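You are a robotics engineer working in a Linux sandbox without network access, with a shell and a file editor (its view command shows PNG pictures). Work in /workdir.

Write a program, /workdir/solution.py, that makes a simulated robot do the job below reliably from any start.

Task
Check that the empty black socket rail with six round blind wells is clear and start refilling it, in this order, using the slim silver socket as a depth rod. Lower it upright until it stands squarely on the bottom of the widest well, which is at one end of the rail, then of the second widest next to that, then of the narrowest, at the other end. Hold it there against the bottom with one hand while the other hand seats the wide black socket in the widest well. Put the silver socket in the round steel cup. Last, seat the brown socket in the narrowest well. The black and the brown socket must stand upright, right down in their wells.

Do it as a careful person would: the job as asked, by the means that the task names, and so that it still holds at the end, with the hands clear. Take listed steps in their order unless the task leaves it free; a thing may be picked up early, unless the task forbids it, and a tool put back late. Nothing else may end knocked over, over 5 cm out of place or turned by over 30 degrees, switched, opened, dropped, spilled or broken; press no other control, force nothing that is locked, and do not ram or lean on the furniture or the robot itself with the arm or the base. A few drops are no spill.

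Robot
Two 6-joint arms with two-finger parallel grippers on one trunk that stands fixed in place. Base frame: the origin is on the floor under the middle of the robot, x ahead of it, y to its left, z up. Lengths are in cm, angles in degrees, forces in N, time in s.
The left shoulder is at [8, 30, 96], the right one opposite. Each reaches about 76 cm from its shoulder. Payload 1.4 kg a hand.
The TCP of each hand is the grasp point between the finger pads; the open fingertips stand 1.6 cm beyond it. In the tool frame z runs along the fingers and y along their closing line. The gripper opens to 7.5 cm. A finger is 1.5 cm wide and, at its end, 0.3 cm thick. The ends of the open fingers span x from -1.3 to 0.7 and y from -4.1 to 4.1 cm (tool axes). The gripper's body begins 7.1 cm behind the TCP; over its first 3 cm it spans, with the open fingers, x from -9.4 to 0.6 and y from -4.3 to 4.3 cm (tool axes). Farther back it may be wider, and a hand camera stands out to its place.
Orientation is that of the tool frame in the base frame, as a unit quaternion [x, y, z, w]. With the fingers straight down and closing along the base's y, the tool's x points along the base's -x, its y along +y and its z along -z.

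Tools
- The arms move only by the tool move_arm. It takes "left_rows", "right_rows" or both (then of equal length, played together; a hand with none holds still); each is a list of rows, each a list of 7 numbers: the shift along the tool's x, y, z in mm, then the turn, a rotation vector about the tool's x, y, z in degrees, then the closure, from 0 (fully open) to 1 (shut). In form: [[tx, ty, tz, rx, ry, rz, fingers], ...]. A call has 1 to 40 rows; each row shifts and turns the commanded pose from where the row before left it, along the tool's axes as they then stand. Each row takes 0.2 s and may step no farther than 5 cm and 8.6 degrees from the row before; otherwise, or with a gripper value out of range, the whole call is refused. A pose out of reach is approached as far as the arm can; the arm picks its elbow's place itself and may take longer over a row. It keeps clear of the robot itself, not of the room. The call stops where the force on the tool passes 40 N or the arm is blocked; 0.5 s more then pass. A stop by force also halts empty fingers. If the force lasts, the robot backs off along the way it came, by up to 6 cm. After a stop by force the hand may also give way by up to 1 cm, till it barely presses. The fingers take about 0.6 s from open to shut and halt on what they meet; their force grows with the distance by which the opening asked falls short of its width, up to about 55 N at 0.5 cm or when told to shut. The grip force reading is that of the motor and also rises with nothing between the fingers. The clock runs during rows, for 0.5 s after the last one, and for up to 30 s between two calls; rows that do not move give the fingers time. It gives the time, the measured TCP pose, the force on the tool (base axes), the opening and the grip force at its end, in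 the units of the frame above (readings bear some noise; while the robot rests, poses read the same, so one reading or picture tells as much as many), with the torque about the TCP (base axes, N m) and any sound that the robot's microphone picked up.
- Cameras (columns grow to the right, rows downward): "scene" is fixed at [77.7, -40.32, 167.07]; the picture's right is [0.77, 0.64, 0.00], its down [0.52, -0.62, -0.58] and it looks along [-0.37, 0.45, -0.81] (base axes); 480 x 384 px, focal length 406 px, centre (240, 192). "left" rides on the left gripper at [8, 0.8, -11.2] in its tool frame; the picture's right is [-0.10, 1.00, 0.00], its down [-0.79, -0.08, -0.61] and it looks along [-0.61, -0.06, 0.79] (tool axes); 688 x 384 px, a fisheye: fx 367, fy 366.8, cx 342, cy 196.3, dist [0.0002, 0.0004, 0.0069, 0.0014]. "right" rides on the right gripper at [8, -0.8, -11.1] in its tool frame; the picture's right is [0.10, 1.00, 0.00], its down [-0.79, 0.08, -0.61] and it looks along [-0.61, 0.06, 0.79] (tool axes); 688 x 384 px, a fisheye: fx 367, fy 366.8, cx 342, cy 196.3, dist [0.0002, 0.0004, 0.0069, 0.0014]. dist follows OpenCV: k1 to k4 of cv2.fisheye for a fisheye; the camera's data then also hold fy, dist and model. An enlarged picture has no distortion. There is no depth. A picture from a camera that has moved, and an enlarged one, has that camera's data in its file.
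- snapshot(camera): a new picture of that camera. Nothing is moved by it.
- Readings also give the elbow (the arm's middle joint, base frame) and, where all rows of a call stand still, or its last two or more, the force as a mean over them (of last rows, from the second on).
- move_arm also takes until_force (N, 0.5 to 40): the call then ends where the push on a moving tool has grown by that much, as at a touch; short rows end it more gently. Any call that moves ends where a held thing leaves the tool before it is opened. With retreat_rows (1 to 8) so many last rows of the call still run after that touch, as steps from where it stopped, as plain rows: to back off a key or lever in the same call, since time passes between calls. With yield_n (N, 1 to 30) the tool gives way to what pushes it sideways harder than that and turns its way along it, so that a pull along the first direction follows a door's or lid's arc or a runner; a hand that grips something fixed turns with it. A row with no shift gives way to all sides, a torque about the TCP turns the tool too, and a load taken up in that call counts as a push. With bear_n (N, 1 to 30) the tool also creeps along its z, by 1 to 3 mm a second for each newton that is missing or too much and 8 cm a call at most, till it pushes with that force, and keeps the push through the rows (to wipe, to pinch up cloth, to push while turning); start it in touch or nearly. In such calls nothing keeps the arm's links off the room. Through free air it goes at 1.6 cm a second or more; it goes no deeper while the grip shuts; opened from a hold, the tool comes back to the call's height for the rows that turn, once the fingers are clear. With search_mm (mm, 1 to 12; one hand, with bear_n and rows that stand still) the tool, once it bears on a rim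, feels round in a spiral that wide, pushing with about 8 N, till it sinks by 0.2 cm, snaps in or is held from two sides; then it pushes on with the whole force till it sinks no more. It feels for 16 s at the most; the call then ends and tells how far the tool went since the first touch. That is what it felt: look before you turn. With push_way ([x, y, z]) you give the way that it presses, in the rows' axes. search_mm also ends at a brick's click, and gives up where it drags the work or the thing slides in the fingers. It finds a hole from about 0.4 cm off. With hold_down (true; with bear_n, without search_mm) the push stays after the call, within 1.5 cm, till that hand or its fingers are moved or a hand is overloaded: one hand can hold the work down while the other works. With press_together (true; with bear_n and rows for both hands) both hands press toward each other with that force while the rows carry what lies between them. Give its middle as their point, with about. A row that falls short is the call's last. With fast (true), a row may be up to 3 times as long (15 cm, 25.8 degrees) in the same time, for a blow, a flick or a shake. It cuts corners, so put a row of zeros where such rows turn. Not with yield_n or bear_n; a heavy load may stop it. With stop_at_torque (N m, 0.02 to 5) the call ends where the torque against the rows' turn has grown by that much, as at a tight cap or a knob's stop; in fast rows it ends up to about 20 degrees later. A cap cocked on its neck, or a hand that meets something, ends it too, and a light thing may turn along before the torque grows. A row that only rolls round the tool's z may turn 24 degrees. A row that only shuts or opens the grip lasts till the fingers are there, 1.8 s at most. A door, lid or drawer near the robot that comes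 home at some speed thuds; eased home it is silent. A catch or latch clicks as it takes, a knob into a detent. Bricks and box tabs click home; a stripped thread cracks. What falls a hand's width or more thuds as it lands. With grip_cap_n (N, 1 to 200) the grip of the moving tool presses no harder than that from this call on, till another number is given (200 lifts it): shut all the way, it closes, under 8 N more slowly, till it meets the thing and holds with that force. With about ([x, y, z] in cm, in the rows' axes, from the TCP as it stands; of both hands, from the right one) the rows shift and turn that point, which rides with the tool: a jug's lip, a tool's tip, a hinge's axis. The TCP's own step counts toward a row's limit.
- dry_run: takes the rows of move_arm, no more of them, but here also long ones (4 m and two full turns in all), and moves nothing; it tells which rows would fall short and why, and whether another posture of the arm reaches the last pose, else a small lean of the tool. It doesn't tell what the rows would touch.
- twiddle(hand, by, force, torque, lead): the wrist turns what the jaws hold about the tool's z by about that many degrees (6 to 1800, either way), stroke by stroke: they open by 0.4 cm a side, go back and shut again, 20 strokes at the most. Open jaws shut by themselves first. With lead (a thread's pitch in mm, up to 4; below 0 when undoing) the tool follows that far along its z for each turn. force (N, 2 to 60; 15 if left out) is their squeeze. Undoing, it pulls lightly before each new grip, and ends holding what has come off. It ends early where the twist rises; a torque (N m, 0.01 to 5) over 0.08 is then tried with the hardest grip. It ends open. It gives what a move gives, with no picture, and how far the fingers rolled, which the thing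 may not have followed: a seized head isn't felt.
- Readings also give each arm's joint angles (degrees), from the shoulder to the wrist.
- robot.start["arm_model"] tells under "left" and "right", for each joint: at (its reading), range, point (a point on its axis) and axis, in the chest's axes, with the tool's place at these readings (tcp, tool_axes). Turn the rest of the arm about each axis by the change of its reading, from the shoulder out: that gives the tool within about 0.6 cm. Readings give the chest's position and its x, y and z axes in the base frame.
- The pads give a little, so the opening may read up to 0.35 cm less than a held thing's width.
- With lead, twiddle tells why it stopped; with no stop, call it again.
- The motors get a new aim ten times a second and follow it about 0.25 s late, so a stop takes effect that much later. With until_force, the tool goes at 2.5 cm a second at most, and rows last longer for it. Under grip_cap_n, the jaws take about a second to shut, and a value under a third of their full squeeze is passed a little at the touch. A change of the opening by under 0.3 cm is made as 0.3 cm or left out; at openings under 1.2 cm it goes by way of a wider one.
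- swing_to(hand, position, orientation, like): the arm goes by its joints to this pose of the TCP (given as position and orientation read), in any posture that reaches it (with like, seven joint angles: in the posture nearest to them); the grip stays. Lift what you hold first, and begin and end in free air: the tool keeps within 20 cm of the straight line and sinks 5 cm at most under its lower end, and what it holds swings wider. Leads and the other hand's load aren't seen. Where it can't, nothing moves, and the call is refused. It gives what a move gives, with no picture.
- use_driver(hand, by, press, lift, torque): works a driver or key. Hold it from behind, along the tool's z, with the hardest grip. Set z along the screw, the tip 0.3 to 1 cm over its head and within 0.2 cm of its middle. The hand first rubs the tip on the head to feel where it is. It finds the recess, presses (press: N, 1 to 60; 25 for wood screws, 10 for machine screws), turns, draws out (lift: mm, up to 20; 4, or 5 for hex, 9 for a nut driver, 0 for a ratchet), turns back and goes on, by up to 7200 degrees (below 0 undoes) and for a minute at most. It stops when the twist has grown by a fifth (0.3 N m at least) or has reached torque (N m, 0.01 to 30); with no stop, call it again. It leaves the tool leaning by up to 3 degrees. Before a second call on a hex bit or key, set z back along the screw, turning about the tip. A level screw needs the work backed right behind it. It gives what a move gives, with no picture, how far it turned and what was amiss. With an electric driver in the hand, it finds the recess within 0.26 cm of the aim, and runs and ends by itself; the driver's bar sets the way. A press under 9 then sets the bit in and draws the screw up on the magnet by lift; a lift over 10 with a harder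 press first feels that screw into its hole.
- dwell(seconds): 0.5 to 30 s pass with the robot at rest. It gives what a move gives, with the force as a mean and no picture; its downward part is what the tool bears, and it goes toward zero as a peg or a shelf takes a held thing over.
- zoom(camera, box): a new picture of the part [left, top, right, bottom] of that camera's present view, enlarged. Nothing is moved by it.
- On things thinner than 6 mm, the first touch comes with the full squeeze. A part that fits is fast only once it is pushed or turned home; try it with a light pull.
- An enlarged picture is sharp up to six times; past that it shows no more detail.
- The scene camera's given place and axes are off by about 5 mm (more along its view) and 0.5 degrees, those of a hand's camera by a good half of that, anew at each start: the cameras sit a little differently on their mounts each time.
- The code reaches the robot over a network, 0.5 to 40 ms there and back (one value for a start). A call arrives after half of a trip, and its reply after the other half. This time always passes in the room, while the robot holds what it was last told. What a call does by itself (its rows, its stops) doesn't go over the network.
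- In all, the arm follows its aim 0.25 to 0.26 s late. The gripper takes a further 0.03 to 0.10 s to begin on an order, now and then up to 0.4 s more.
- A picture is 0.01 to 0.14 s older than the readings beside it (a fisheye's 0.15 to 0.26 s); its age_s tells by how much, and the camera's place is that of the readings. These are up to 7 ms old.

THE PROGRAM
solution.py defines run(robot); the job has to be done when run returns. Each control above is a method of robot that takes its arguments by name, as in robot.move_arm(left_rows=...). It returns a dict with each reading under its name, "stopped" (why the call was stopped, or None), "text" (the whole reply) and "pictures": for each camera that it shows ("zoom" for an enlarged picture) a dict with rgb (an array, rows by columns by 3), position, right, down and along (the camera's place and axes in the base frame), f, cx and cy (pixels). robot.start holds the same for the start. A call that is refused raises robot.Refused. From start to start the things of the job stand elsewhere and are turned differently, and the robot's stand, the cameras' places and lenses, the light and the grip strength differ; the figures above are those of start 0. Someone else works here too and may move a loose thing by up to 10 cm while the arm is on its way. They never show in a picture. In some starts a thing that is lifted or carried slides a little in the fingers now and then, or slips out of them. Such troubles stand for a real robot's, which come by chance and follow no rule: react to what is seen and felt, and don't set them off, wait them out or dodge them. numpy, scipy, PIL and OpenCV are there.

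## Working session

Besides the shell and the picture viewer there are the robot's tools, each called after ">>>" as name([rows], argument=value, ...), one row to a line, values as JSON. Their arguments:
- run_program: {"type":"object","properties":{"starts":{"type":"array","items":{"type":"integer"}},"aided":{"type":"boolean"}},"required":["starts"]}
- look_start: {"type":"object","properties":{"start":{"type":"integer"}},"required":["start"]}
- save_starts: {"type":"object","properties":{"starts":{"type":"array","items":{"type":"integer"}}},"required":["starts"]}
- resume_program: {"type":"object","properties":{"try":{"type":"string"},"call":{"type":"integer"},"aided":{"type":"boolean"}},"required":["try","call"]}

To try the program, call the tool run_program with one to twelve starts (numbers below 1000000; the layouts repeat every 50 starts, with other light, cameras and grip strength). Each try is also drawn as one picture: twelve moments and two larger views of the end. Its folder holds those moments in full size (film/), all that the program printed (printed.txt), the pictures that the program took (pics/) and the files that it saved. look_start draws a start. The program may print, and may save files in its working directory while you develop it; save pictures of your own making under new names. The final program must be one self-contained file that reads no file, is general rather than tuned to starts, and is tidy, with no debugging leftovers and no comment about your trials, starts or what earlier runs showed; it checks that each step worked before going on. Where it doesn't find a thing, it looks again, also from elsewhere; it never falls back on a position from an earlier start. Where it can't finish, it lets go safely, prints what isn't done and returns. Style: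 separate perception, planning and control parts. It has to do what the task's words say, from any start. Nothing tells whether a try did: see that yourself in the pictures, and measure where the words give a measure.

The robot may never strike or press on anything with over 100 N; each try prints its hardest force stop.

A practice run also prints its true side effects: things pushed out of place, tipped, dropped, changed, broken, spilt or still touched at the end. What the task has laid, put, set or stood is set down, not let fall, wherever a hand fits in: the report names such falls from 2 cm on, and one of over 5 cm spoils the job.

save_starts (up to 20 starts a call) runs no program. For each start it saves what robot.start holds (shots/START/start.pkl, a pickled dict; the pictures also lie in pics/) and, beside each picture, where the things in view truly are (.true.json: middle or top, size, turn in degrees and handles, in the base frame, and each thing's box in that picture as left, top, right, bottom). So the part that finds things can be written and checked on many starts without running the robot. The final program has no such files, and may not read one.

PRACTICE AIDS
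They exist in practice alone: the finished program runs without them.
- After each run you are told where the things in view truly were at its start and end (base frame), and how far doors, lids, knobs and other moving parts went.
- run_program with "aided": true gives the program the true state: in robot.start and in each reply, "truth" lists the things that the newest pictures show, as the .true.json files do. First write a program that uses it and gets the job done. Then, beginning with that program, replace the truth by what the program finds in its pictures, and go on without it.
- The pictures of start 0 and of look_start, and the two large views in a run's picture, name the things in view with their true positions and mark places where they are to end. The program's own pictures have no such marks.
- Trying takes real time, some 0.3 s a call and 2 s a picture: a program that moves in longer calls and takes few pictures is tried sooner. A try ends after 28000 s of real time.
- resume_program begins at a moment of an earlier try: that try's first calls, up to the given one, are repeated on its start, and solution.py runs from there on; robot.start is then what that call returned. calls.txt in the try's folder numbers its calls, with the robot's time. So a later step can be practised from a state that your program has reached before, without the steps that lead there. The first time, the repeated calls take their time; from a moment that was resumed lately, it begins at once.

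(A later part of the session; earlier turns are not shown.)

```bash
cd /workdir && cat src/80_job.py
```

```text
# ======================================================================
# The job
# ======================================================================

class Job:
    """The steps of the job, each tried again after a mishap and a new look round."""

    TRIES = 6

    def __init__(self, robot):
        self.robot, self.world = robot, World()
        left, right = self.hands = [Hand(robot, side, self.world) for side in ("left", "right")]
        left.partner, right.partner = right, left
        self.filler, self.holder = left, right
        self.loose = [RAIL, CUP, BLACK, BROWN, SILVER]      # things that have to be kept track of
        self.to_do = [("find the things", self.prepare),
                      ("sound the widest well", lambda: self.sound(WIDEST)),
                      ("sound the second widest well", lambda: self.sound(SECOND)),
                      ("sound the narrowest well", self.sound_narrowest),
                      ("seat the black socket while the silver one is held down", self.seat_black),
                      ("put the silver socket in the cup", self.put_away),
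                      ("seat the brown socket", self.seat_brown)]

    # ----- looking round -----

    def lookouts(self, hand, shape):
        """Pictures by a hand's camera: of where a thing was last, then of the hand's side of the bench."""
        side = hand.arm.reach.base[1]
        spots = [((x, share * side, BENCH), 0) for x, share in ((46, 0.5), (62, 0.5), (52, 0), (66, -0.2))]
        if shape in self.world.places:
            spots = [(self.world.places[shape].p, slant) for slant in (0, 30, -30)] + spots
        for spot, slant in spots:
            view = hand.survey(np.array(spot), slant, shape)
            if view:
                yield view, HAND_DOUBT, [shape]

    def viewpoints(self, hands, missing, scene):
        """Ever new pictures for as long as things are `missing`, and what to look for in each."""
        yield scene, SCENE_DOUBT, self.loose
        for hand in hands:
            if hand.held:
                hand.set_aside()
            for shape in list(missing):
                for lookout in self.lookouts(hand, shape):
                    yield lookout
                    if shape not in missing:
                        break
            hand.park()
        for swing in (0, 50):
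            for hand in hands:
                hand.park(swing)
            yield scene_view(self.robot), SCENE_DOUBT, self.loose

    def look_round(self, hands, needed, scene):
        """Find the loose things anew, first in the picture `scene`, until those `needed` are seen."""
        settled = [hand.held for hand in self.hands] + list(self.world.seated)
        missing = [shape for shape in self.loose if shape in needed and shape not in settled]
        for view, doubt, shapes in self.viewpoints(hands, missing, scene):
            for shape in shapes:
                place = None if shape in settled else find(view, shape, doubt)
                if place:
                    self.world.put(shape, place)
                    missing[:] = [other for other in missing if other is not shape]
            if not missing:
                return
        raise Mishap("not to be seen: " + ", ".join(shape.name for shape in missing), *missing)

    def attempt(self, hand, socket, action):
        """Carry out `action`, in which `hand` works with `socket`; after a mishap, look and try again."""
        lost = None
        for left in reversed(range(self.TRIES)):
            try:
                if lost is not None:
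                    hand.back_off()
                    if socket in self.loose and RAIL not in lost:
                        hand.look_in_rail(socket)
                    self.look_round([hand], lost + [socket], scene_view(self.robot))
                return action()
            except Mishap as mishap:
                print(f"Mishap: {mishap}.")
                lost = mishap.lost
                if not left:
                    raise

    # ----- steps -----

    def prepare(self):
        for hand in self.hands:
            self.attempt(hand, None, hand.get_ready)
        scene = scene_view(self.robot)
        self.look_round(self.hands, self.loose, scene)
        for shape, place in self.world.places.items():
            scene.block(place @ shape.corners, 0)
        self.world.clutter = clutter(scene)
        if self.world.bottom(WIDEST)[1] < self.world.bottom(NARROWEST)[1]:
            self.holder, self.filler = self.hands
        self.attempt(self.holder, None, self.holder.park)

    def sound(self, well):
        hand = self.filler

        def action():
            hand.fetch(SILVER, [hand.planner.in_well(WIDEST), hand.planner.in_well(SECOND)])
            hand.sound(well, 0.7)
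        self.attempt(hand, SILVER, action)

    def holder_errands(self):
        return [self.holder.planner.in_well(NARROWEST), self.holder.planner.in_cup()]

    def hand_over(self):
        """Stand the silver socket where the other hand can take it."""
        def cost(foot):
            return min(20, self.holder.planner.grasp(SILVER, Pose(foot), self.holder_errands())[0])

        hand = self.filler
        if hand.held or cost(self.world.places[SILVER].p) == 20:
            hand.fetch(SILVER, [])
            berths = hand.planner.on_bench(SILVER, hand.source * (1, 0.5, 1))[:6]
            hand.stand([berth._replace(cost=berth.cost + cost(berth.foot)) for berth in berths])
        hand.park()

    def hold(self):
        """See to it that the silver socket is held against the bottom of the narrowest well."""
        hand = self.holder
        if not (hand.arm.load.any() and hand.stands_in(NARROWEST)):
            hand.fetch(SILVER, self.holder_errands())
            hand.sound(NARROWEST, 1.7)

    def sound_narrowest(self):
        self.attempt(self.filler, SILVER, self.hand_over)
        self.attempt(self.holder, SILVER, self.hold)

    def seat(self, hand, socket, well, beforehand=None):
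        def action():
            if self.world.seated.get(socket) == well and hand.look_into(well, socket)[1]:
                return
            hand.fetch(socket, [hand.planner.in_well(well)])
            if beforehand:
                beforehand()
            hand.seat(well)
        self.attempt(hand, socket, action)
        self.loose.remove(socket)
        self.attempt(hand, None, hand.park)

    def seat_black(self):
        self.seat(self.filler, BLACK, WIDEST, lambda: self.attempt(self.holder, SILVER, self.hold))

    def put_away(self):
        hand = self.holder

        def action():
            hand.fetch(SILVER, [hand.planner.in_cup()])
            hand.put_in_cup()
        self.attempt(hand, SILVER, action)
        self.loose.remove(SILVER)

    def seat_brown(self):
        self.seat(self.holder, BROWN, NARROWEST)

    def work(self):
        while self.to_do:
            self.to_do[0][1]()
            del self.to_do[0]


def run(robot):
    job = Job(robot)
    try:
        job.work()
    except (Mishap, robot.Refused, np.linalg.LinAlgError) as failure:
        for hand in job.hands:
            hand.give_up()
        print(f"Gave up ({failure}). Not done: " + "; ".join(name for name, _ in job.to_do) + ".")
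```

>>> run_program(starts=[21,23,24,25,26,28,29,30,31,32], aided=true)

```text
start 21: the program ran to its end; ended at 360 s after 330 calls; force stops 0; side effects: none; picture: runs/019_start21/film.png
truly, at the start (base frame, cm): deep socket middle [40.3, -2.4, 88.5], turned 123.0 degrees; 21 mm well of the 14 to 21 mm rail top [62.0, 6.9, 86.4], turned -120.0 degrees; 19 mm well of the 14 to 21 mm rail top [60.2, 3.8, 86.4], turned -120.0 degrees; 14 mm well of the 14 to 21 mm rail top [53.8, -7.3, 86.4], turned -120.0 degrees; impact socket middle [52.3, 13.1, 87.5], turned -111.0 degrees; steel parts cup middle [67.0, -29.5, 88.5], turned -17.0 degrees; wrench socket middle [46.8, -18.6, 88.0], turned 85.0 degrees; angle iron middle [39.5, -36.3, 87.5], turned -90.0 degrees; box of staples middle [41.5, 36.0, 87.7], turned -80.0 degrees; wire wheel eye shield middle [43.4, 44.5, 107.3], turned to -0.0 degrees (shut 0.0, open 70.0); tape measure middle [53.9, -46.8, 89.5], turned -50.0 degrees; wire wheel middle [53.0, 44.5, 98.5], turned to 0.0 degrees (shut 0.0, open 360.0); grinder switch middle [46.1, 56.0, 89.6], turned to -0.0 degrees (shut 0.0, open 50.0); socket rail middle [58.0, 0.0, 87.1], turned -120.0 degrees
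truly, at the end (base frame, cm): deep socket middle [67.4, -29.5, 88.8], turned 92.0 degrees; 21 mm well of the 14 to 21 mm rail top [62.2, 6.9, 86.4], turned -120.0 degrees; 19 mm well of the 14 to 21 mm rail top [60.3, 3.7, 86.4], turned -120.0 degrees; 14 mm well of the 14 to 21 mm rail top [53.8, -7.3, 86.4], turned -120.0 degrees; impact socket middle [62.4, 6.9, 87.9], turned -130.0 degrees; steel parts cup middle [67.0, -29.5, 88.5], turned -17.0 degrees; wrench socket middle [53.8, -7.3, 88.4], turned 96.0 degrees; angle iron middle [39.5, -36.3, 87.5], turned -90.0 degrees; box of staples middle [41.5, 36.0, 87.7], turned -80.0 degrees; wire wheel eye shield middle [43.4, 44.5, 107.3], turned to -0.0 degrees (shut 0.0, open 70.0); wire wheel middle [53.0, 44.5, 98.5], turned to 0.0 degrees (shut 0.0, open 360.0); tape measure middle [53.9, -46.8, 89.5], turned -50.0 degrees; grinder switch middle [46.1, 56.0, 89.6], turned to -0.0 degrees (shut 0.0, open 50.0); socket rail middle [58.1, 0.0, 87.1], turned -120.0 degrees
truly, parts that move: wire wheel eye shield turns from 0 (shut) to 70 (open) degrees: -0 at the start, -0 to -0 on the way, -0 at the end; wire wheel turns from 0 (shut) to 360 (open) degrees: 0 at the start, 0 to 0 on the way, 0 at the end; grinder switch turns from 0 (shut) to 50 (open) degrees: -0 at the start, -0 to -0 on the way, -0 at the end
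180 Mishap: the black socket is not where it was.

start 23: the program ran to its end; ended at 362 s after 333 calls; force stops 0; side effects: none; picture: runs/019_start23/film.png
truly, at the start (base frame, cm): deep socket middle [45.5, 0.7, 88.5], turned 171.0 degrees; 21 mm well of the 14 to 21 mm rail top [67.0, 6.9, 86.4], turned -120.0 degrees; 19 mm well of the 14 to 21 mm rail top [65.2, 3.8, 86.4], turned -120.0 degrees; 14 mm well of the 14 to 21 mm rail top [58.8, -7.3, 86.4], turned -120.0 degrees; impact socket middle [43.4, 23.4, 87.5], turned 79.0 degrees; steel parts cup middle [71.2, -19.1, 88.5], turned 48.0 degrees; wrench socket middle [49.1, -10.1, 88.0], turned -97.0 degrees; angle iron middle [44.5, -36.3, 87.5], turned -90.0 degrees; box of staples middle [46.5, 36.0, 87.7], turned -80.0 degrees; wire wheel eye shield middle [48.4, 44.5, 107.3], turned to -0.0 degrees (shut 0.0, open 70.0); wire wheel middle [58.0, 44.5, 98.5], turned to 0.0 degrees (shut 0.0, open 360.0); tape measure middle [58.9, -46.8, 89.5], turned -50.0 degrees; grinder switch middle [51.1, 56.0, 89.6], turned to -0.0 degrees (shut 0.0, open 50.0); socket rail middle [63.0, 0.0, 87.1], turned -120.0 degrees; grinding wheel eye shield middle [48.4, 67.5, 107.3], turned to -0.0 degrees (shut 0.0, open 70.0); grinding wheel middle [58.0, 67.5, 98.5], turned to 0.0 degrees (shut 0.0, open 360.0)
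truly, at the end (base frame, cm): deep socket middle [71.0, -18.9, 88.8], turned 146.0 degrees; 21 mm well of the 14 to 21 mm rail top [67.1, 6.9, 86.4], turned -120.0 degrees; 19 mm well of the 14 to 21 mm rail top [65.3, 3.7, 86.4], turned -120.0 degrees; 14 mm well of the 14 to 21 mm rail top [58.9, -7.4, 86.4], turned -120.0 degrees; impact socket middle [67.1, 6.8, 87.9], turned 58.0 degrees; steel parts cup middle [71.2, -19.1, 88.5], turned 48.0 degrees; wrench socket middle [58.8, -7.5, 88.4], turned -100.0 degrees; angle iron middle [44.5, -36.3, 87.5], turned -90.0 degrees; box of staples middle [46.5, 36.0, 87.7], turned -80.0 degrees; wire wheel eye shield middle [48.4, 44.5, 107.3], turned to -0.0 degrees (shut 0.0, open 70.0); wire wheel middle [58.0, 44.5, 98.5], turned to 0.0 degrees (shut 0.0, open 360.0); tape measure middle [58.9, -46.8, 89.5], turned -50.0 degrees; grinder switch middle [51.1, 56.0, 89.6], turned to -0.0 degrees (shut 0.0, open 50.0); grinding wheel eye shield middle [48.4, 67.5, 107.3], turned to -0.0 degrees (shut 0.0, open 70.0)
truly, parts that move: wire wheel eye shield turns from 0 (shut) to 70 (open) degrees: -0 at the start, -0 to -0 on the way, -0 at the end; wire wheel turns from 0 (shut) to 360 (open) degrees: 0 at the start, 0 to 0 on the way, 0 at the end; grinder switch turns from 0 (shut) to 50 (open) degrees: -0 at the start, -0 to -0 on the way, -0 at the end; grinding wheel eye shield turns from 0 (shut) to 70 (open) degrees: -0 at the start, -0 to -0 on the way, -0 at the end; grinding wheel turns from 0 (shut) to 360 (open) degrees: 0 at the start, 0 to 0 on the way, 0 at the end

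start 24: the program ran to its end; ended at 380 s after 349 calls; force stops 0; side effects: none; picture: runs/019_start24/film.png
truly, at the start (base frame, cm): deep socket middle [43.3, -1.8, 88.5], turned 33.0 degrees; 21 mm well of the 14 to 21 mm rail top [67.0, 11.9, 86.4], turned -120.0 degrees; 19 mm well of the 14 to 21 mm rail top [65.2, 8.8, 86.4], turned -120.0 degrees; 14 mm well of the 14 to 21 mm rail top [58.8, -2.3, 86.4], turned -120.0 degrees; impact socket middle [49.9, 23.2, 87.5], turned 88.0 degrees; steel parts cup middle [71.6, -19.5, 88.5], turned 152.0 degrees; wrench socket middle [65.7, -8.7, 88.0], turned 34.0 degrees; angle iron middle [44.5, -31.3, 87.5], turned -90.0 degrees; box of staples middle [46.5, 41.0, 87.7], turned -80.0 degrees; tape measure middle [58.9, -41.8, 89.5], turned -50.0 degrees; wire wheel eye shield middle [48.4, 49.5, 107.3], turned to -0.0 degrees (shut 0.0, open 70.0); wire wheel middle [58.0, 49.5, 98.5], turned to 0.0 degrees (shut 0.0, open 360.0); grinder switch middle [51.1, 61.0, 89.6], turned to -0.0 degrees (shut 0.0, open 50.0); socket rail middle [63.0, 5.0, 87.1], turned -120.0 degrees
truly, at the end (base frame, cm): deep socket middle [71.6, -19.8, 88.8], turned 13.0 degrees; 21 mm well of the 14 to 21 mm rail top [67.4, 11.7, 86.4], turned -121.0 degrees; 19 mm well of the 14 to 21 mm rail top [65.5, 8.6, 86.4], turned -121.0 degrees; 14 mm well of the 14 to 21 mm rail top [58.8, -2.3, 86.4], turned -121.0 degrees; impact socket middle [67.5, 11.7, 87.9], turned 79.0 degrees; steel parts cup middle [71.6, -19.5, 88.5], turned 152.0 degrees; wrench socket middle [58.9, -2.3, 88.4], turned 39.0 degrees; angle iron middle [44.5, -31.3, 87.5], turned -90.0 degrees; box of staples middle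 [46.5, 41.0, 87.7], turned -80.0 degrees; wire wheel eye shield middle [48.4, 49.5, 107.3], turned to -0.0 degrees (shut 0.0, open 70.0); tape measure middle [58.9, -41.8, 89.5], turned -50.0 degrees; wire wheel middle [58.0, 49.5, 98.5], turned to 0.0 degrees (shut 0.0, open 360.0); grinder switch middle [51.1, 61.0, 89.6], turned to -0.0 degrees (shut 0.0, open 50.0)
truly, parts that move: wire wheel eye shield turns from 0 (shut) to 70 (open) degrees: -0 at the start, -0 to -0 on the way, -0 at the end; wire wheel turns from 0 (shut) to 360 (open) degrees: 0 at the start, 0 to 0 on the way, 0 at the end; grinder switch turns from 0 (shut) to 50 (open) degrees: -0 at the start, -0 to -0 on the way, -0 at the end; grinding wheel eye shield turns from 0 (shut) to 70 (open) degrees: -0 at the start, -0 to -0 on the way, -0 at the end

start 25: the program ran to its end; ended at 352 s after 334 calls; force stops 0; side effects: none; picture: runs/019_start25/film.png
truly, at the start (base frame, cm): deep socket middle [40.1, 4.6, 88.5], turned -165.0 degrees; 21 mm well of the 14 to 21 mm rail top [57.0, 11.9, 86.4], turned -120.0 degrees; 19 mm well of the 14 to 21 mm rail top [55.2, 8.8, 86.4], turned -120.0 degrees; 14 mm well of the 14 to 21 mm rail top [48.8, -2.3, 86.4], turned -120.0 degrees; impact socket middle [34.4, 21.3, 87.5], turned 49.0 degrees; steel parts cup middle [59.2, -20.0, 88.5], turned -54.0 degrees; wrench socket middle [45.0, -20.7, 88.0], turned -18.0 degrees; angle iron middle [34.5, -31.3, 87.5], turned -90.0 degrees; box of staples middle [36.5, 41.0, 87.7], turned -80.0 degrees; tape measure middle [48.9, -41.8, 89.5], turned -50.0 degrees; wire wheel middle [48.0, 49.5, 98.5], turned to 0.0 degrees (shut 0.0, open 360.0); wire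 wheel eye shield middle [38.4, 49.5, 107.3], turned to -0.0 degrees (shut 0.0, open 70.0); socket rail middle [53.0, 5.0, 87.1], turned -120.0 degrees; ratchet strap middle [76.4, -31.9, 89.5], turned -60.0 degrees; bench grinder cord middle [75.1, 41.2, 90.0]; club hammer middle [70.3, -46.9, 87.9], turned 177.0 degrees
truly, at the end (base frame, cm): deep socket middle [59.2, -20.2, 88.8], turned 158.0 degrees; 21 mm well of the 14 to 21 mm rail top [57.1, 12.0, 86.4], turned -120.0 degrees; 19 mm well of the 14 to 21 mm rail top [55.3, 8.9, 86.4], turned -120.0 degrees; 14 mm well of the 14 to 21 mm rail top [49.0, -2.3, 86.4], turned -120.0 degrees; impact socket middle [57.0, 11.9, 87.9], turned 67.0 degrees; steel parts cup middle [59.2, -20.0, 88.5], turned -53.0 degrees; wrench socket middle [49.1, -2.3, 88.4], turned 3.0 degrees; angle iron middle [34.5, -31.3, 87.5], turned -90.0 degrees; box of staples middle [36.5, 41.0, 87.7], turned -80.0 degrees; wire wheel eye shield middle [38.4, 49.5, 107.3], turned to -0.0 degrees (shut 0.0, open 70.0); tape measure middle [48.9, -41.8, 89.5], turned -50.0 degrees; wire wheel middle [48.0, 49.5, 98.5], turned to 0.0 degrees (shut 0.0, open 360.0); socket rail middle [53.2, 5.1, 87.1], turned -120.0 degrees
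truly, parts that move: wire wheel turns from 0 (shut) to 360 (open) degrees: 0 at the start, 0 to 0 on the way, 0 at the end; wire wheel eye shield turns from 0 (shut) to 70 (open) degrees: -0 at the start, -0 to -0 on the way, -0 at the end; grinding wheel eye shield turns from 0 (shut) to 70 (open) degrees: -0 at the start, -0 to -0 on the way, -0 at the end
173 Mishap: the black socket is not where it was.

start 26: the program ran to its end; ended at 360 s after 348 calls; force stops 0; side effects: none; picture: runs/019_start26/film.png
truly, at the start (base frame, cm): deep socket middle [42.9, 9.5, 88.5], turned -61.0 degrees; 21 mm well of the 14 to 21 mm rail top [57.0, 11.9, 86.4], turned -120.0 degrees; 19 mm well of the 14 to 21 mm rail top [55.2, 8.8, 86.4], turned -120.0 degrees; 14 mm well of the 14 to 21 mm rail top [48.8, -2.3, 86.4], turned -120.0 degrees; impact socket middle [51.8, 18.1, 87.5], turned -109.0 degrees; steel parts cup middle [62.2, -18.4, 88.5], turned -6.0 degrees; wrench socket middle [45.5, -15.6, 88.0], turned 134.0 degrees; angle iron middle [34.5, -31.3, 87.5], turned -90.0 degrees; box of staples middle [36.5, 41.0, 87.7], turned -80.0 degrees; tape measure middle [48.9, -41.8, 89.5], turned -50.0 degrees; wire wheel middle [48.0, 49.5, 98.5], turned to 0.0 degrees (shut 0.0, open 360.0); socket rail middle [53.0, 5.0, 87.1], turned -120.0 degrees; ratchet strap middle [76.4, -31.9, 89.5], turned -60.0 degrees; bench grinder cord middle [75.1, 41.2, 90.0]; club hammer middle [70.3, -46.9, 87.9], turned 177.0 degrees; grinding wheel middle [48.0, 72.5, 98.5], turned to 0.0 degrees (shut 0.0, open 360.0)
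truly, at the end (base frame, cm): deep socket middle [62.4, -18.4, 88.8], turned -97.0 degrees; 21 mm well of the 14 to 21 mm rail top [57.2, 12.0, 86.4], turned -120.0 degrees; 19 mm well of the 14 to 21 mm rail top [55.4, 8.9, 86.4], turned -120.0 degrees; 14 mm well of the 14 to 21 mm rail top [48.9, -2.2, 86.4], turned -120.0 degrees; impact socket middle [57.1, 12.2, 87.9], turned -117.0 degrees; steel parts cup middle [62.2, -18.4, 88.5], turned -6.0 degrees; wrench socket middle [48.8, -2.3, 88.4], turned 146.0 degrees; angle iron middle [34.5, -31.3, 87.5], turned -90.0 degrees; box of staples middle [36.5, 41.0, 87.7], turned -80.0 degrees; wire wheel eye shield middle [38.4, 49.5, 107.3], turned to -0.0 degrees (shut 0.0, open 70.0); tape measure middle [48.9, -41.8, 89.5], turned -50.0 degrees; wire wheel middle [48.0, 49.5, 98.5], turned to 0.0 degrees (shut 0.0, open 360.0); socket rail middle [53.2, 5.1, 87.1], turned -120.0 degrees; grinding wheel eye shield middle [38.4, 72.5, 107.3], turned to -0.0 degrees (shut 0.0, open 70.0)
truly, parts that move: wire wheel turns from 0 (shut) to 360 (open) degrees: 0 at the start, 0 to 0 on the way, 0 at the end; grinding wheel turns from 0 (shut) to 360 (open) degrees: 0 at the start, 0 to 0 on the way, 0 at the end; grinding wheel eye shield turns from 0 (shut) to 70 (open) degrees: -0 at the start, -0 to -0 on the way, -0 at the end; wire wheel eye shield turns from 0 (shut) to 70 (open) degrees: -0 at the start, -0 to -0 on the way, -0 at the end
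195 Mishap: the socket rail is not where it was.

start 28: the program ran to its end; ended at 362 s after 347 calls; force stops 0; side effects: none; picture: runs/019_start28/film.png
truly, at the start (base frame, cm): deep socket middle [47.0, -10.0, 88.5], turned -92.0 degrees; 21 mm well of the 14 to 21 mm rail top [62.0, 6.9, 86.4], turned -120.0 degrees; 19 mm well of the 14 to 21 mm rail top [60.2, 3.8, 86.4], turned -120.0 degrees; 14 mm well of the 14 to 21 mm rail top [53.8, -7.3, 86.4], turned -120.0 degrees; impact socket middle [44.2, 8.7, 87.5], turned 41.0 degrees; steel parts cup middle [56.4, -34.6, 88.5], turned 47.0 degrees; wrench socket middle [45.3, -20.0, 88.0], turned -106.0 degrees; angle iron middle [39.5, -36.3, 87.5], turned -90.0 degrees; box of staples middle [41.5, 36.0, 87.7], turned -80.0 degrees; wire wheel eye shield middle [43.4, 44.5, 107.3], turned to -0.0 degrees (shut 0.0, open 70.0); wire wheel middle [53.0, 44.5, 98.5], turned to 0.0 degrees (shut 0.0, open 360.0); tape measure middle [53.9, -46.8, 89.5], turned -50.0 degrees; grinder switch middle [46.1, 56.0, 89.6], turned to -0.0 degrees (shut 0.0, open 50.0); socket rail middle [58.0, 0.0, 87.1], turned -120.0 degrees; grinding wheel eye shield middle [43.4, 67.5, 107.3], turned to -0.0 degrees (shut 0.0, open 70.0); grinding wheel middle [53.0, 67.5, 98.5], turned to 0.0 degrees (shut 0.0, open 360.0)
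truly, at the end (base frame, cm): deep socket middle [56.1, -34.6, 88.8], turned -128.0 degrees; 21 mm well of the 14 to 21 mm rail top [62.6, 6.6, 86.4], turned -122.0 degrees; 19 mm well of the 14 to 21 mm rail top [60.7, 3.6, 86.4], turned -122.0 degrees; 14 mm well of the 14 to 21 mm rail top [53.9, -7.4, 86.4], turned -122.0 degrees; impact socket middle [62.6, 6.5, 87.9], turned 52.0 degrees; steel parts cup middle [56.4, -34.6, 88.5], turned 47.0 degrees; wrench socket middle [53.8, -7.3, 88.4], turned -97.0 degrees; box of staples middle [41.5, 36.0, 87.7], turned -80.0 degrees; angle iron middle [39.5, -36.3, 87.5], turned -90.0 degrees; wire wheel eye shield middle [43.4, 44.5, 107.3], turned to -0.0 degrees (shut 0.0, open 70.0); wire wheel middle [53.0, 44.5, 98.5], turned to 0.0 degrees (shut 0.0, open 360.0); tape measure middle [53.9, -46.8, 89.5], turned -50.0 degrees; grinder switch middle [46.1, 56.0, 89.6], turned to -0.0 degrees (shut 0.0, open 50.0); grinding wheel eye shield middle [43.4, 67.5, 107.3], turned to -0.0 degrees (shut 0.0, open 70.0); socket rail middle [58.4, -0.2, 87.1], turned -122.0 degrees; grinding wheel middle [53.0, 67.5, 98.5], turned to 0.0 degrees (shut 0.0, open 360.0)
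truly, parts that move: wire wheel eye shield turns from 0 (shut) to 70 (open) degrees: -0 at the start, -0 to -0 on the way, -0 at the end; wire wheel turns from 0 (shut) to 360 (open) degrees: 0 at the start, 0 to 0 on the way, 0 at the end; grinder switch turns from 0 (shut) to 50 (open) degrees: -0 at the start, -0 to -0 on the way, -0 at the end; grinding wheel eye shield turns from 0 (shut) to 70 (open) degrees: -0 at the start, -0 to -0 on the way, -0 at the end; grinding wheel turns from 0 (shut) to 360 (open) degrees: 0 at the start, 0 to 0 on the way, 0 at the end
47 Mishap: the socket rail is not where it was.

start 29: the program ran to its end; ended at 344 s after 312 calls; force stops 0; side effects: none; picture: runs/019_start29/film.png
truly, at the start (base frame, cm): deep socket middle [50.3, 9.5, 88.5], turned 162.0 degrees; 21 mm well of the 14 to 21 mm rail top [67.0, 6.9, 86.4], turned -120.0 degrees; 19 mm well of the 14 to 21 mm rail top [65.2, 3.8, 86.4], turned -120.0 degrees; 14 mm well of the 14 to 21 mm rail top [58.8, -7.3, 86.4], turned -120.0 degrees; impact socket middle [68.5, 18.2, 87.5], turned 43.0 degrees; steel parts cup middle [81.3, -21.7, 88.5], turned 131.0 degrees; wrench socket middle [48.8, -7.6, 88.0], turned -114.0 degrees; angle iron middle [44.5, -36.3, 87.5], turned -90.0 degrees; box of staples middle [46.5, 36.0, 87.7], turned -80.0 degrees; wire wheel eye shield middle [48.4, 44.5, 107.3], turned to -0.0 degrees (shut 0.0, open 70.0); wire wheel middle [58.0, 44.5, 98.5], turned to 0.0 degrees (shut 0.0, open 360.0); tape measure middle [58.9, -46.8, 89.5], turned -50.0 degrees; grinder switch middle [51.1, 56.0, 89.6], turned to -0.0 degrees (shut 0.0, open 50.0); socket rail middle [63.0, 0.0, 87.1], turned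 -120.0 degrees
truly, at the end (base frame, cm): deep socket middle [78.6, -22.2, 88.8], turned 110.0 degrees; 21 mm well of the 14 to 21 mm rail top [67.6, 6.6, 86.4], turned -122.0 degrees; 19 mm well of the 14 to 21 mm rail top [65.7, 3.5, 86.4], turned -122.0 degrees; 14 mm well of the 14 to 21 mm rail top [58.8, -7.4, 86.4], turned -122.0 degrees; impact socket middle [67.7, 6.4, 87.9], turned 20.0 degrees; steel parts cup middle [81.3, -21.8, 88.5], turned 132.0 degrees; wrench socket middle [58.8, -7.5, 88.4], turned -123.0 degrees; wire wheel eye shield middle [48.4, 44.5, 107.3], turned to -0.0 degrees (shut 0.0, open 70.0); box of staples middle [46.5, 36.0, 87.7], turned -80.0 degrees; angle iron middle [44.5, -36.3, 87.5], turned -90.0 degrees; wire wheel middle [58.0, 44.5, 98.5], turned to 0.0 degrees (shut 0.0, open 360.0); grinder switch middle [51.1, 56.0, 89.6], turned to -0.0 degrees (shut 0.0, open 50.0); tape measure middle [58.9, -46.8, 89.5], turned -50.0 degrees
truly, parts that move: wire wheel eye shield turns from 0 (shut) to 70 (open) degrees: -0 at the start, -0 to -0 on the way, -0 at the end; wire wheel turns from 0 (shut) to 360 (open) degrees: 0 at the start, 0 to 0 on the way, 0 at the end; grinder switch turns from 0 (shut) to 50 (open) degrees: -0 at the start, -0 to -0 on the way, -0 at the end

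start 30: the program ran to its end; ended at 341 s after 318 calls; force stops 0; side effects: none; picture: runs/019_start30/film.png
truly, at the start (base frame, cm): deep socket middle [42.2, 3.3, 88.5], turned -175.0 degrees; 21 mm well of the 14 to 21 mm rail top [62.0, 6.9, 86.4], turned -120.0 degrees; 19 mm well of the 14 to 21 mm rail top [60.2, 3.8, 86.4], turned -120.0 degrees; 14 mm well of the 14 to 21 mm rail top [53.8, -7.3, 86.4], turned -120.0 degrees; impact socket middle [43.2, 18.3, 87.5], turned 90.0 degrees; steel parts cup middle [53.5, -31.7, 88.5], turned -70.0 degrees; wrench socket middle [46.0, -14.5, 88.0], turned 27.0 degrees; angle iron middle [39.5, -36.3, 87.5], turned -90.0 degrees; box of staples middle [41.5, 36.0, 87.7], turned -80.0 degrees; wire wheel eye shield middle [43.4, 44.5, 107.3], turned to -0.0 degrees (shut 0.0, open 70.0); wire wheel middle [53.0, 44.5, 98.5], turned to 0.0 degrees (shut 0.0, open 360.0); tape measure middle [53.9, -46.8, 89.5], turned -50.0 degrees; grinder switch middle [46.1, 56.0, 89.6], turned to -0.0 degrees (shut 0.0, open 50.0); socket rail middle [58.0, 0.0, 87.1], turned -120.0 degrees; grinding wheel middle [53.0, 67.5, 98.5], turned to 0.0 degrees (shut 0.0, open 360.0)
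truly, at the end (base frame, cm): deep socket middle [53.7, -31.6, 88.8], turned 141.0 degrees; 21 mm well of the 14 to 21 mm rail top [62.1, 6.9, 86.4], turned -120.0 degrees; 19 mm well of the 14 to 21 mm rail top [60.3, 3.8, 86.4], turned -120.0 degrees; 14 mm well of the 14 to 21 mm rail top [53.8, -7.3, 86.4], turned -120.0 degrees; impact socket middle [62.2, 6.8, 87.9], turned 86.0 degrees; steel parts cup middle [53.5, -31.7, 88.5], turned -71.0 degrees; wrench socket middle [53.8, -7.4, 88.4], turned 29.0 degrees; wire wheel eye shield middle [43.4, 44.5, 107.3], turned to -0.0 degrees (shut 0.0, open 70.0); box of staples middle [41.5, 36.0, 87.7], turned -80.0 degrees; angle iron middle [39.5, -36.3, 87.5], turned -90.0 degrees; wire wheel middle [53.0, 44.5, 98.5], turned to 0.0 degrees (shut 0.0, open 360.0); tape measure middle [53.9, -46.8, 89.5], turned -50.0 degrees; grinder switch middle [46.1, 56.0, 89.6], turned to -0.0 degrees (shut 0.0, open 50.0); grinding wheel middle [53.0, 67.5, 98.5], turned to 0.0 degrees (shut 0.0, open 360.0); socket rail middle [58.1, 0.0, 87.1], turned -120.0 degrees
truly, parts that move: wire wheel eye shield turns from 0 (shut) to 70 (open) degrees: -0 at the start, -0 to -0 on the way, -0 at the end; wire wheel turns from 0 (shut) to 360 (open) degrees: 0 at the start, 0 to 0 on the way, 0 at the end; grinder switch turns from 0 (shut) to 50 (open) degrees: -0 at the start, -0 to -0 on the way, -0 at the end; grinding wheel turns from 0 (shut) to 360 (open) degrees: 0 at the start, 0 to 0 on the way, 0 at the end; grinding wheel eye shield turns from 0 (shut) to 70 (open) degrees: -0 at the start, -0 to -0 on the way, -0 at the end

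start 31: the program ran to its end; ended at 358 s after 331 calls; force stops 0; side effects: none; picture: runs/019_start31/film.png
truly, at the start (base frame, cm): deep socket middle [45.0, 5.9, 88.5], turned 21.0 degrees; 21 mm well of the 14 to 21 mm rail top [67.0, 11.9, 86.4], turned -120.0 degrees; 19 mm well of the 14 to 21 mm rail top [65.2, 8.8, 86.4], turned -120.0 degrees; 14 mm well of the 14 to 21 mm rail top [58.8, -2.3, 86.4], turned -120.0 degrees; impact socket middle [51.5, 30.6, 87.5], turned -88.0 degrees; steel parts cup middle [72.2, -27.2, 88.5], turned 158.0 degrees; wrench socket middle [64.5, -7.5, 88.0], turned -90.0 degrees; angle iron middle [44.5, -31.3, 87.5], turned -90.0 degrees; box of staples middle [46.5, 41.0, 87.7], turned -80.0 degrees; tape measure middle [58.9, -41.8, 89.5], turned -50.0 degrees; wire wheel eye shield middle [48.4, 49.5, 107.3], turned to -0.0 degrees (shut 0.0, open 70.0); wire wheel middle [58.0, 49.5, 98.5], turned to 0.0 degrees (shut 0.0, open 360.0); grinder switch middle [51.1, 61.0, 89.6], turned to -0.0 degrees (shut 0.0, open 50.0); socket rail middle [63.0, 5.0, 87.1], turned -120.0 degrees
truly, at the end (base frame, cm): deep socket middle [72.3, -27.2, 88.8], turned -22.0 degrees; 21 mm well of the 14 to 21 mm rail top [67.5, 12.0, 86.4], turned -121.0 degrees; 19 mm well of the 14 to 21 mm rail top [65.6, 8.8, 86.4], turned -121.0 degrees; 14 mm well of the 14 to 21 mm rail top [59.1, -2.2, 86.4], turned -121.0 degrees; impact socket middle [67.6, 11.8, 87.9], turned -118.0 degrees; steel parts cup middle [72.2, -27.2, 88.5], turned 158.0 degrees; wrench socket middle [59.2, -2.1, 88.4], turned -97.0 degrees; angle iron middle [44.5, -31.3, 87.5], turned -90.0 degrees; box of staples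 middle [46.5, 41.0, 87.7], turned -80.0 degrees; wire wheel eye shield middle [48.4, 49.5, 107.3], turned to -0.0 degrees (shut 0.0, open 70.0); tape measure middle [58.9, -41.8, 89.5], turned -50.0 degrees; wire wheel middle [58.0, 49.5, 98.5], turned to 0.0 degrees (shut 0.0, open 360.0); grinder switch middle [51.1, 61.0, 89.6], turned to -0.0 degrees (shut 0.0, open 50.0); socket rail middle [63.4, 5.1, 87.1], turned -121.0 degrees
truly, parts that move: wire wheel eye shield turns from 0 (shut) to 70 (open) degrees: -0 at the start, -0 to -0 on the way, -0 at the end; wire wheel turns from 0 (shut) to 360 (open) degrees: 0 at the start, 0 to 0 on the way, 0 at the end; grinder switch turns from 0 (shut) to 50 (open) degrees: -0 at the start, -0 to -0 on the way, -0 at the end; grinding wheel eye shield turns from 0 (shut) to 70 (open) degrees: -0 at the start, -0 to -0 on the way, -0 at the end

start 32: the program ran to its end; ended at 384 s after 363 calls; force stops 0; side effects: none; picture: runs/019_start32/film.png
truly, at the start (base frame, cm): deep socket middle [43.0, -6.2, 88.5], turned -122.0 degrees; 21 mm well of the 14 to 21 mm rail top [67.0, 1.9, 86.4], turned -120.0 degrees; 19 mm well of the 14 to 21 mm rail top [65.2, -1.2, 86.4], turned -120.0 degrees; 14 mm well of the 14 to 21 mm rail top [58.8, -12.3, 86.4], turned -120.0 degrees; impact socket middle [52.4, 15.0, 87.5], turned -134.0 degrees; steel parts cup middle [68.5, -27.0, 88.5], turned -24.0 degrees; wrench socket middle [51.6, -23.9, 88.0], turned -132.0 degrees; angle iron middle [44.5, -41.3, 87.5], turned -90.0 degrees; box of staples middle [46.5, 31.0, 87.7], turned -80.0 degrees; wire wheel eye shield middle [48.4, 39.5, 107.3], turned to -0.0 degrees (shut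 0.0, open 70.0); tape measure middle [58.9, -51.8, 89.5], turned -50.0 degrees; grinder switch middle [51.1, 51.0, 89.6], turned to -0.0 degrees (shut 0.0, open 50.0); wire wheel middle [58.0, 39.5, 98.5], turned to 0.0 degrees (shut 0.0, open 360.0); socket rail middle [63.0, -5.0, 87.1], turned -120.0 degrees; grinding wheel middle [58.0, 62.5, 98.5], turned to 0.0 degrees (shut 0.0, open 360.0)
truly, at the end (base frame, cm): deep socket middle [68.6, -27.1, 88.8], turned 169.0 degrees; 21 mm well of the 14 to 21 mm rail top [67.1, 1.9, 86.4], turned -120.0 degrees; 19 mm well of the 14 to 21 mm rail top [65.3, -1.3, 86.4], turned -120.0 degrees; 14 mm well of the 14 to 21 mm rail top [58.8, -12.4, 86.4], turned -120.0 degrees; impact socket middle [67.0, 1.7, 87.9], turned -129.0 degrees; steel parts cup middle [68.5, -27.0, 88.5], turned -24.0 degrees; wrench socket middle [58.7, -12.3, 88.4], turned -121.0 degrees; wire wheel eye shield middle [48.4, 39.5, 107.3], turned to -0.0 degrees (shut 0.0, open 70.0); box of staples middle [46.5, 31.0, 87.7], turned -80.0 degrees; angle iron middle [44.5, -41.3, 87.5], turned -90.0 degrees; wire wheel middle [58.0, 39.5, 98.5], turned to 0.0 degrees (shut 0.0, open 360.0); grinder switch middle [51.1, 51.0, 89.6], turned to -0.0 degrees (shut 0.0, open 50.0); tape measure middle [58.9, -51.8, 89.5], turned -50.0 degrees; grinding wheel middle [58.0, 62.5, 98.5], turned to 0.0 degrees (shut 0.0, open 360.0); socket rail middle [63.1, -5.1, 87.1], turned -120.0 degrees
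truly, parts that move: wire wheel eye shield turns from 0 (shut) to 70 (open) degrees: -0 at the start, -0 to -0 on the way, -0 at the end; grinder switch turns from 0 (shut) to 50 (open) degrees: -0 at the start, -0 to -0 on the way, -0 at the end; wire wheel turns from 0 (shut) to 360 (open) degrees: 0 at the start, 0 to 0 on the way, 0 at the end; grinding wheel turns from 0 (shut) to 360 (open) degrees: 0 at the start, 0 to 0 on the way, 0 at the end
194 Mishap: the socket rail is not where it was.
```

```bash
cd /workdir && cat dev/trace.py | head -120; cat dev/sum.sh; grep -n -B14 -A8 "Mishap" runs/019_start26/trace.txt | cut -c1-220
```

```text
# ---------------- development tracing (not part of the final program) ----------------
import pickle as _pk, traceback as _tb
np.set_printoptions(suppress=True, precision=2, linewidth=200)
_N = {'silver socket': 'deep socket', 'black socket': 'impact socket', 'brown socket': 'wrench socket', 'socket rail': 'socket rail', 'steel cup': 'steel parts cup'}
_S = dict(n=0, truth={}, fits=[], moves=[], out=[], t=0)
def _p(*a): _S['out'].append(' '.join(str(x) for x in a))
class _Rob:
    def __init__(s, r): s._r = r; s.start = r.start; s.Refused = r.Refused; s._t(r.start)
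    def _t(s, o):
        for t in o.get('truth') or []: _S['truth'][t['name']] = t
    def __getattr__(s, name):
        def f(**kw):
            o = getattr(s._r, name)(**kw); _S['n'] += 1; s._t(o); _S['t'] = o.get('time', _S['t'])
            if name != 'zoom': _S['moves'].append((_S['n'], name, kw, {k: v for k, v in o.items() if k not in ('pictures', 'text', 'truth')}))
            if o.get('stopped') or 'thud' in o.get('text', ''): _p('  !!', _S['n'], o.get('stopped'), o['text'][-200:] if 'thud' in o['text'] else '')
            return o
        return f
def _true(shape):
    t = _S['truth'].get(_N[shape.name])
    return (np.array(t['centre']), t['tilt']) if t else (np.full(3, np.nan), -1)
def _rel(s):
    tr = _S['truth'].get('socket rail')
    if not tr: return None
    return Pose(np.array(tr['centre']) - 1.1 * UP, yaw(tr['yaw'] + 180)).inverse() @ _true(s)[0] - s.height / 2 * UP
_loc = locate
def locate(view, shape, belief, radius, floor=-np.inf):
    m = _loc(view, shape, belief, radius, floor); _S['m'] = m; _S.setdefault('ms', []).append(m); _S['v'] = view; _S['b'] = (belief, radius, floor); return m
def _keep(kind, hand, shape, pose):
    v = _S['v']; b, r, fl = _S['b']
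    _S['fits'].append(dict(n=_S['n'], kind=kind, side=hand.side, shape=getattr(shape, 'name', 'fingers'), cam=(v.pose.p, v.pose.R), f=v.f, c=v.centre + .5, jpg=cv2.imencode('.png', v.rgb)[1],
        blocked=cv2.imencode('.png', np.clip(v.blocked_beyond * 4, 0, 255).astype(np.uint8))[1], belief=(b.pose.p, b.pose.R, b.cov, b.pivot), radius=r, floor=fl, pose=(pose.p, pose.R), truth=dict(_S['truth'])))
def _wrap(cls, name, after=None, before=None):
    g = getattr(cls, name)
    def f(self, *a, **k):
        pre = before(self, *a, **k) if before else None
        r = 'EXC'
        try: r = g(self, *a, **k); return r
        finally:
            if after: after(self, pre, r, *a, **k)
    setattr(cls, name, f)
def _sight(h, pre, r, shape, *a):
    m = _S['m']; _keep('sight', h, shape, m.pose); d = h.arm.pose
    _p(f'  {_S["n"]:3d} sight {h.side[0]} {shape.name[:6]} sc {m.score:.2f} sh {m.share:.2f} ppc {_S["v"].pixels_per_cm(m.pose.p):3.0f} tipz {(d @ h.arm.tip)[2]:.2f} d', d.p - pre.p, np.degrees(turn_vector(d.R @ pre.R.T)).round(1), 'err', d.p - h.arm.reading.p, np.degrees(turn_vector(h.arm.error.R)).round(1), 'FAIL' if r == 'EXC' else '')
_wrap(Hand, 'sight', _sight, lambda h, *a: h.arm.pose)
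def _grip(h, pre, r, *a, **k):
    if r == 'EXC': return
    a_, b_ = _S['ms'][-2:]; g = h.grip.pose; s = h.arm.pose @ g; _keep('grip', h, h.held, s); c, t = _true(h.held); e = s @ (h.held.height / 2 * UP) - c
    if RAIL in h.world.places:
        rel = h.world.places[RAIL]; tr = _S['truth']['socket rail']; Tr = Pose(np.array(tr['centre']) - 1.1 * UP, yaw(tr['yaw'] + 180)); e = Tr @ rel.inverse() @ s @ (h.held.height / 2 * UP) - c
    o = h.arm.reach.outward(s.p); e = np.array([e @ o, e @ np.cross(UP, o), e[2]])
    _p(f'  {_S["n"]:3d} grip  {h.side[0]} {h.held.name[:6]} sc {a_.score:.2f}/{b_.score:.2f} mer {a_.merit:.2f}/{b_.merit:.2f} sh {a_.share:.2f} w {h.arm.width} foot', g.p, 'd', g.p - pre.p, f'{degrees_between(g.axis, pre.axis):.1f} lean {s.lean:.1f} true {t} est-true', e)
_wrap(Hand, 'check_grip', _grip, lambda h, *a, **k: h.grip.pose)
_wrap(HandCamera, 'check_mount', lambda c, pre, r: (_keep('mount', c, FINGERS, _S['m'].pose), _p('  mount', c.side, f'{_S["m"].score:.2f}', _S['m'].pose.p)))
_wrap(Arm, 'settle', lambda a, pre, r, goal, *x, **k: _p(f'  {_S["n"]:3d} settle {a.side[0]} {_S["n"] - pre} calls {r}', a.miss(goal)[0], f'{np.degrees(np.linalg.norm(a.miss(goal)[1])):.1f}') if r is not True or _S['n'] - pre > 3 else 0, lambda *a, **k: _S['n'])
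_wrap(Arm, 'sink', lambda a, pre, r, goal, *x: _p(f'  {_S["n"]:3d} sink {a.side[0]} {_S["n"] - pre} calls load',a.load[:3],'miss', a.miss(goal)[0], f'{np.degrees(np.linalg.norm(a.miss(goal)[1])):.1f}'), lambda *a, **k: _S['n'])
_wrap(Planner, 'grasp', lambda p, pre, r, s, *a: _p('  plan', s.name, a[0].p, r if r == 'EXC' or r[1] is None else f'cost {r[0]:.2f} tilt {degrees_between(r[1].axis, -UP):.0f} slant {np.degrees(np.arctan2(*r[1].axis[1::-1])) - p.reach.bearing(r[1].p):.0f} bite {86 + s.height - (r[1] @ FINGERTIP)[2]:.1f}'))
for _m in ('take', 'sound', 'seat', 'stand', 'put_in_cup'):
    def _end(h, pre, r, *a, _m=_m, **k):
        s = h.held or pre or SILVER
        if _S['truth'] and r != 'EXC': h.arm.robot.zoom(camera='scene', box=[0, 0, 480, 384])
        _p(f'{_S["n"]:3d} END {_m} {h.side} t={_S["t"]}', s.name, *_true(s), 'rel', _rel(s), 'silver', _rel(SILVER), _true(SILVER)[1], 'EXC' if r == 'EXC' else '')
    _wrap(Hand, _m, _end, lambda h, *a, **k: h.held)
def _seat(h, pre, r, well, s):
    if r == 'EXC': return
    m, k = _S['ms'][-2:]; _keep('seat', h, s, m.pose); _p(f'  {_S["n"]:3d} seat? {s.name} sc {m.score:.2f}/{k.score:.2f} sh {m.share:.2f} lean {m.pose.lean:.1f}', m.pose.p - h.world.bottom(well), [bool(x) for x in r])
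_wrap(Hand, 'look_into', _seat)
_wrap(Planner, 'ramp', lambda h, pre, r, *g: _p(f'  {_S["n"]:3d} ramp', np.array(r)))
_print = print
def print(*a): _p('MISHAP', _S['n'], *a); _print(_S['n'], *a)
_fnd = find
def find(view, shape, *a, **k):
    _S['ms'] = []; r = _fnd(view, shape, *a, **k); ms = sorted(_S['ms'], key=lambda m: -m.merit)
    other = [m for m in ms if np.linalg.norm(m.pose.p - ms[0].pose.p) > 2.5 or (shape is RAIL and m.pose.gap(ms[0].pose)[1] > 30)]
    _p(f'  {_S["n"]:3d} find', shape.name, r.p if r else None, 'true', _true(shape)[0], f'sc {ms[0].score:.2f} sh {ms[0].share:.2f}' if ms else '', f'next {other[0].score:.2f}' if other else '')
    if _S.get('lastv') is not view: _S['lastv'] = view; _S['fits'].append(dict(n=_S['n'], kind='survey', cam=(view.pose.p, view.pose.R), f=view.f, c=view.centre + .5, jpg=cv2.imencode('.png', view.rgb)[1], truth=dict(_S['truth'])))
    return r
_run = run
def run(robot):
    try: _run(_Rob(robot))
    except Exception: _p(_tb.format_exc()); print(_tb.format_exc()[-300:])
    open('trace.txt', 'w').write('\n'.join(_S['out']) + '\n'); _pk.dump(dict(fits=_S['fits'], moves=_S['moves']), open('trace.pkl', 'wb'))
#!/bin/bash
# short summary of runs
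for r in "$@"; do echo "== $r"; grep -E "MISHAP|!!|FAIL|EXC|Error|END (sound|seat|put)" $r/trace.txt | sed -E 's/ (silver|black|brown) socket \[[^]]*\]//; s/  +/ /g' | cut -c1-150; done
75-  170 sight r socket sc 0.66 sh 0.67 ppc  47 tipz 86.43 d [ 0.05 -0.15  0.13] [ 0.1  0.6 -0.4] err [-0.73  0.18  0.3 ] [-1.3 -0.1 -1.1] 
76-171 END sound right t=179.3 silver socket [49.2 -2.3 88.9] 1 rel [-8.27 -0.27  0.4 ] silver [-8.27 -0.27  0.4 ] 1 
77-  plan black socket [51.2  18.53 86.  ] cost 0.18 tilt 30 slant 0 bite 1.9
78-  173 sight l black  sc 0.75 sh 1.00 ppc  43 tipz 97.14 d [-0.07  0.44  0.14] [-0.6 -0.5  0.1] err [-0.71  0.51  0.23] [-0.8 -1.2  1.1] 
79-  plan black socket [51.2  18.53 86.  ] cost 0.18 tilt 30 slant 0 bite 1.9
80-  176 sight l black  sc 0.71 sh 1.00 ppc  77 tipz 92.73 d [-0.05 -0.08 -0.04] [0.1 0.  0.5] err [-0.75  0.44  0.19] [-1.1 -1.1  0.6] 
81-  178 sight l black  sc 0.66 sh 1.00 ppc  93 tipz 90.68 d [-0.02 -0.13  0.01] [0.1 0.2 1. ] err [-0.77  0.31  0.21] [-1.6 -0.9 -0.2] 
82-  182 sight l black  sc 0.63 sh 1.00 ppc  92 tipz 88.39 d [-0.07 -0.06  0.03] [ 0.1  0.1 -0.1] err [-0.84  0.26  0.22] [-1.6 -0.8 -0.1] 
83-  186 sight l black  sc 0.63 sh 1.00 ppc 101 tipz 87.64 d [0.01 0.01 0.01] [ 0.  -0.1 -0. ] err [-0.84  0.27  0.24] [-1.7 -0.9 -0. ] 
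84-  187 sight l black  sc 0.64 sh 1.00 ppc 114 tipz 87.64 d [ 0.01 -0.   -0.  ] [ 0. -0. -0.] err [-0.83  0.27  0.23] [-1.6 -0.9  0. ] 
85-  191 grip  l black  sc 0.72/0.72 mer 0.48/0.48 sh 0.67 w 3.1 foot [ 0.85 -0.01  2.58] d [ 0.01 -0.   -0.03] 0.0 lean 0.4 true 0 est-true [0.03 0.17 0.04]
86-192 END take left t=200.0 black socket [51.8 18.1 89.7] 0 rel [10.61  7.63  2.2 ] silver [-8.22 -0.36  0.4 ] 1 
87-  194 grip  r silver sc 0.71/0.76 mer 0.35/0.37 sh 0.49 w 1.39 foot [ 2.25 -0.01  4.14] d [ 0.01 -0.01 -0.01] 0.2 lean 0.8 true 1 est-true [-0.01  0.06  0.04]
88-  195 sight r socket sc 0.38 sh 0.58 ppc  56 tipz 86.44 d [0. 0. 0.] [0. 0. 0.] err [-0.73  0.18  0.3 ] [-1.3 -0.1 -1.1] FAIL
89:MISHAP 195 Mishap: the socket rail is not where it was.
90-  211 find socket rail [52.57  5.43 86.  ] true [53.1  5.1 87.1] sc 0.78 sh 1.00 next 0.49
91-  211 find steel cup [ 61.64 -18.05  86.  ] true [ 62.2 -18.4  88.5] sc 0.75 sh 0.91 next 0.18
92-  211 find brown socket [ 44.96 -15.16  86.  ] true [ 45.5 -15.6  88. ] sc 0.83 sh 1.00 next 0.33
93-  211 ramp [4.33 4.43]
94-  212 grip  r silver sc 0.80/0.80 mer 0.64/0.64 sh 0.81 w 1.39 foot [ 2.24 -0.    4.15] d [-0.01  0.01  0.01] 0.2 lean 0.5 true 1 est-true [ 0.13 -0.3  -0.01]
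95-  213 sight r socket sc 0.72 sh 0.91 ppc  23 tipz 89.96 d [-0.38  0.21  0.07] [-0.7 -1.3  0.4] err [-0.82  0.32  0.25] [ 0.1 -0.8 -1.8] 
96-  216 grip  r silver sc 0.81/0.81 mer 0.65/0.65 sh 0.81 w 1.39 foot [2.24 0.   4.15] d [ 0.    0.01 -0.  ] 0.1 lean 1.6 true 1 est-true [-0.1  -0.    0.17]
97-  217 sight r socket sc 0.67 sh 0.67 ppc  54 tipz 90.63 d [-0.   -0.04 -0.04] [0.3 0.6 0.3] err [-0.82  0.28  0.21] [-0.6 -0.4 -1.7] 
```

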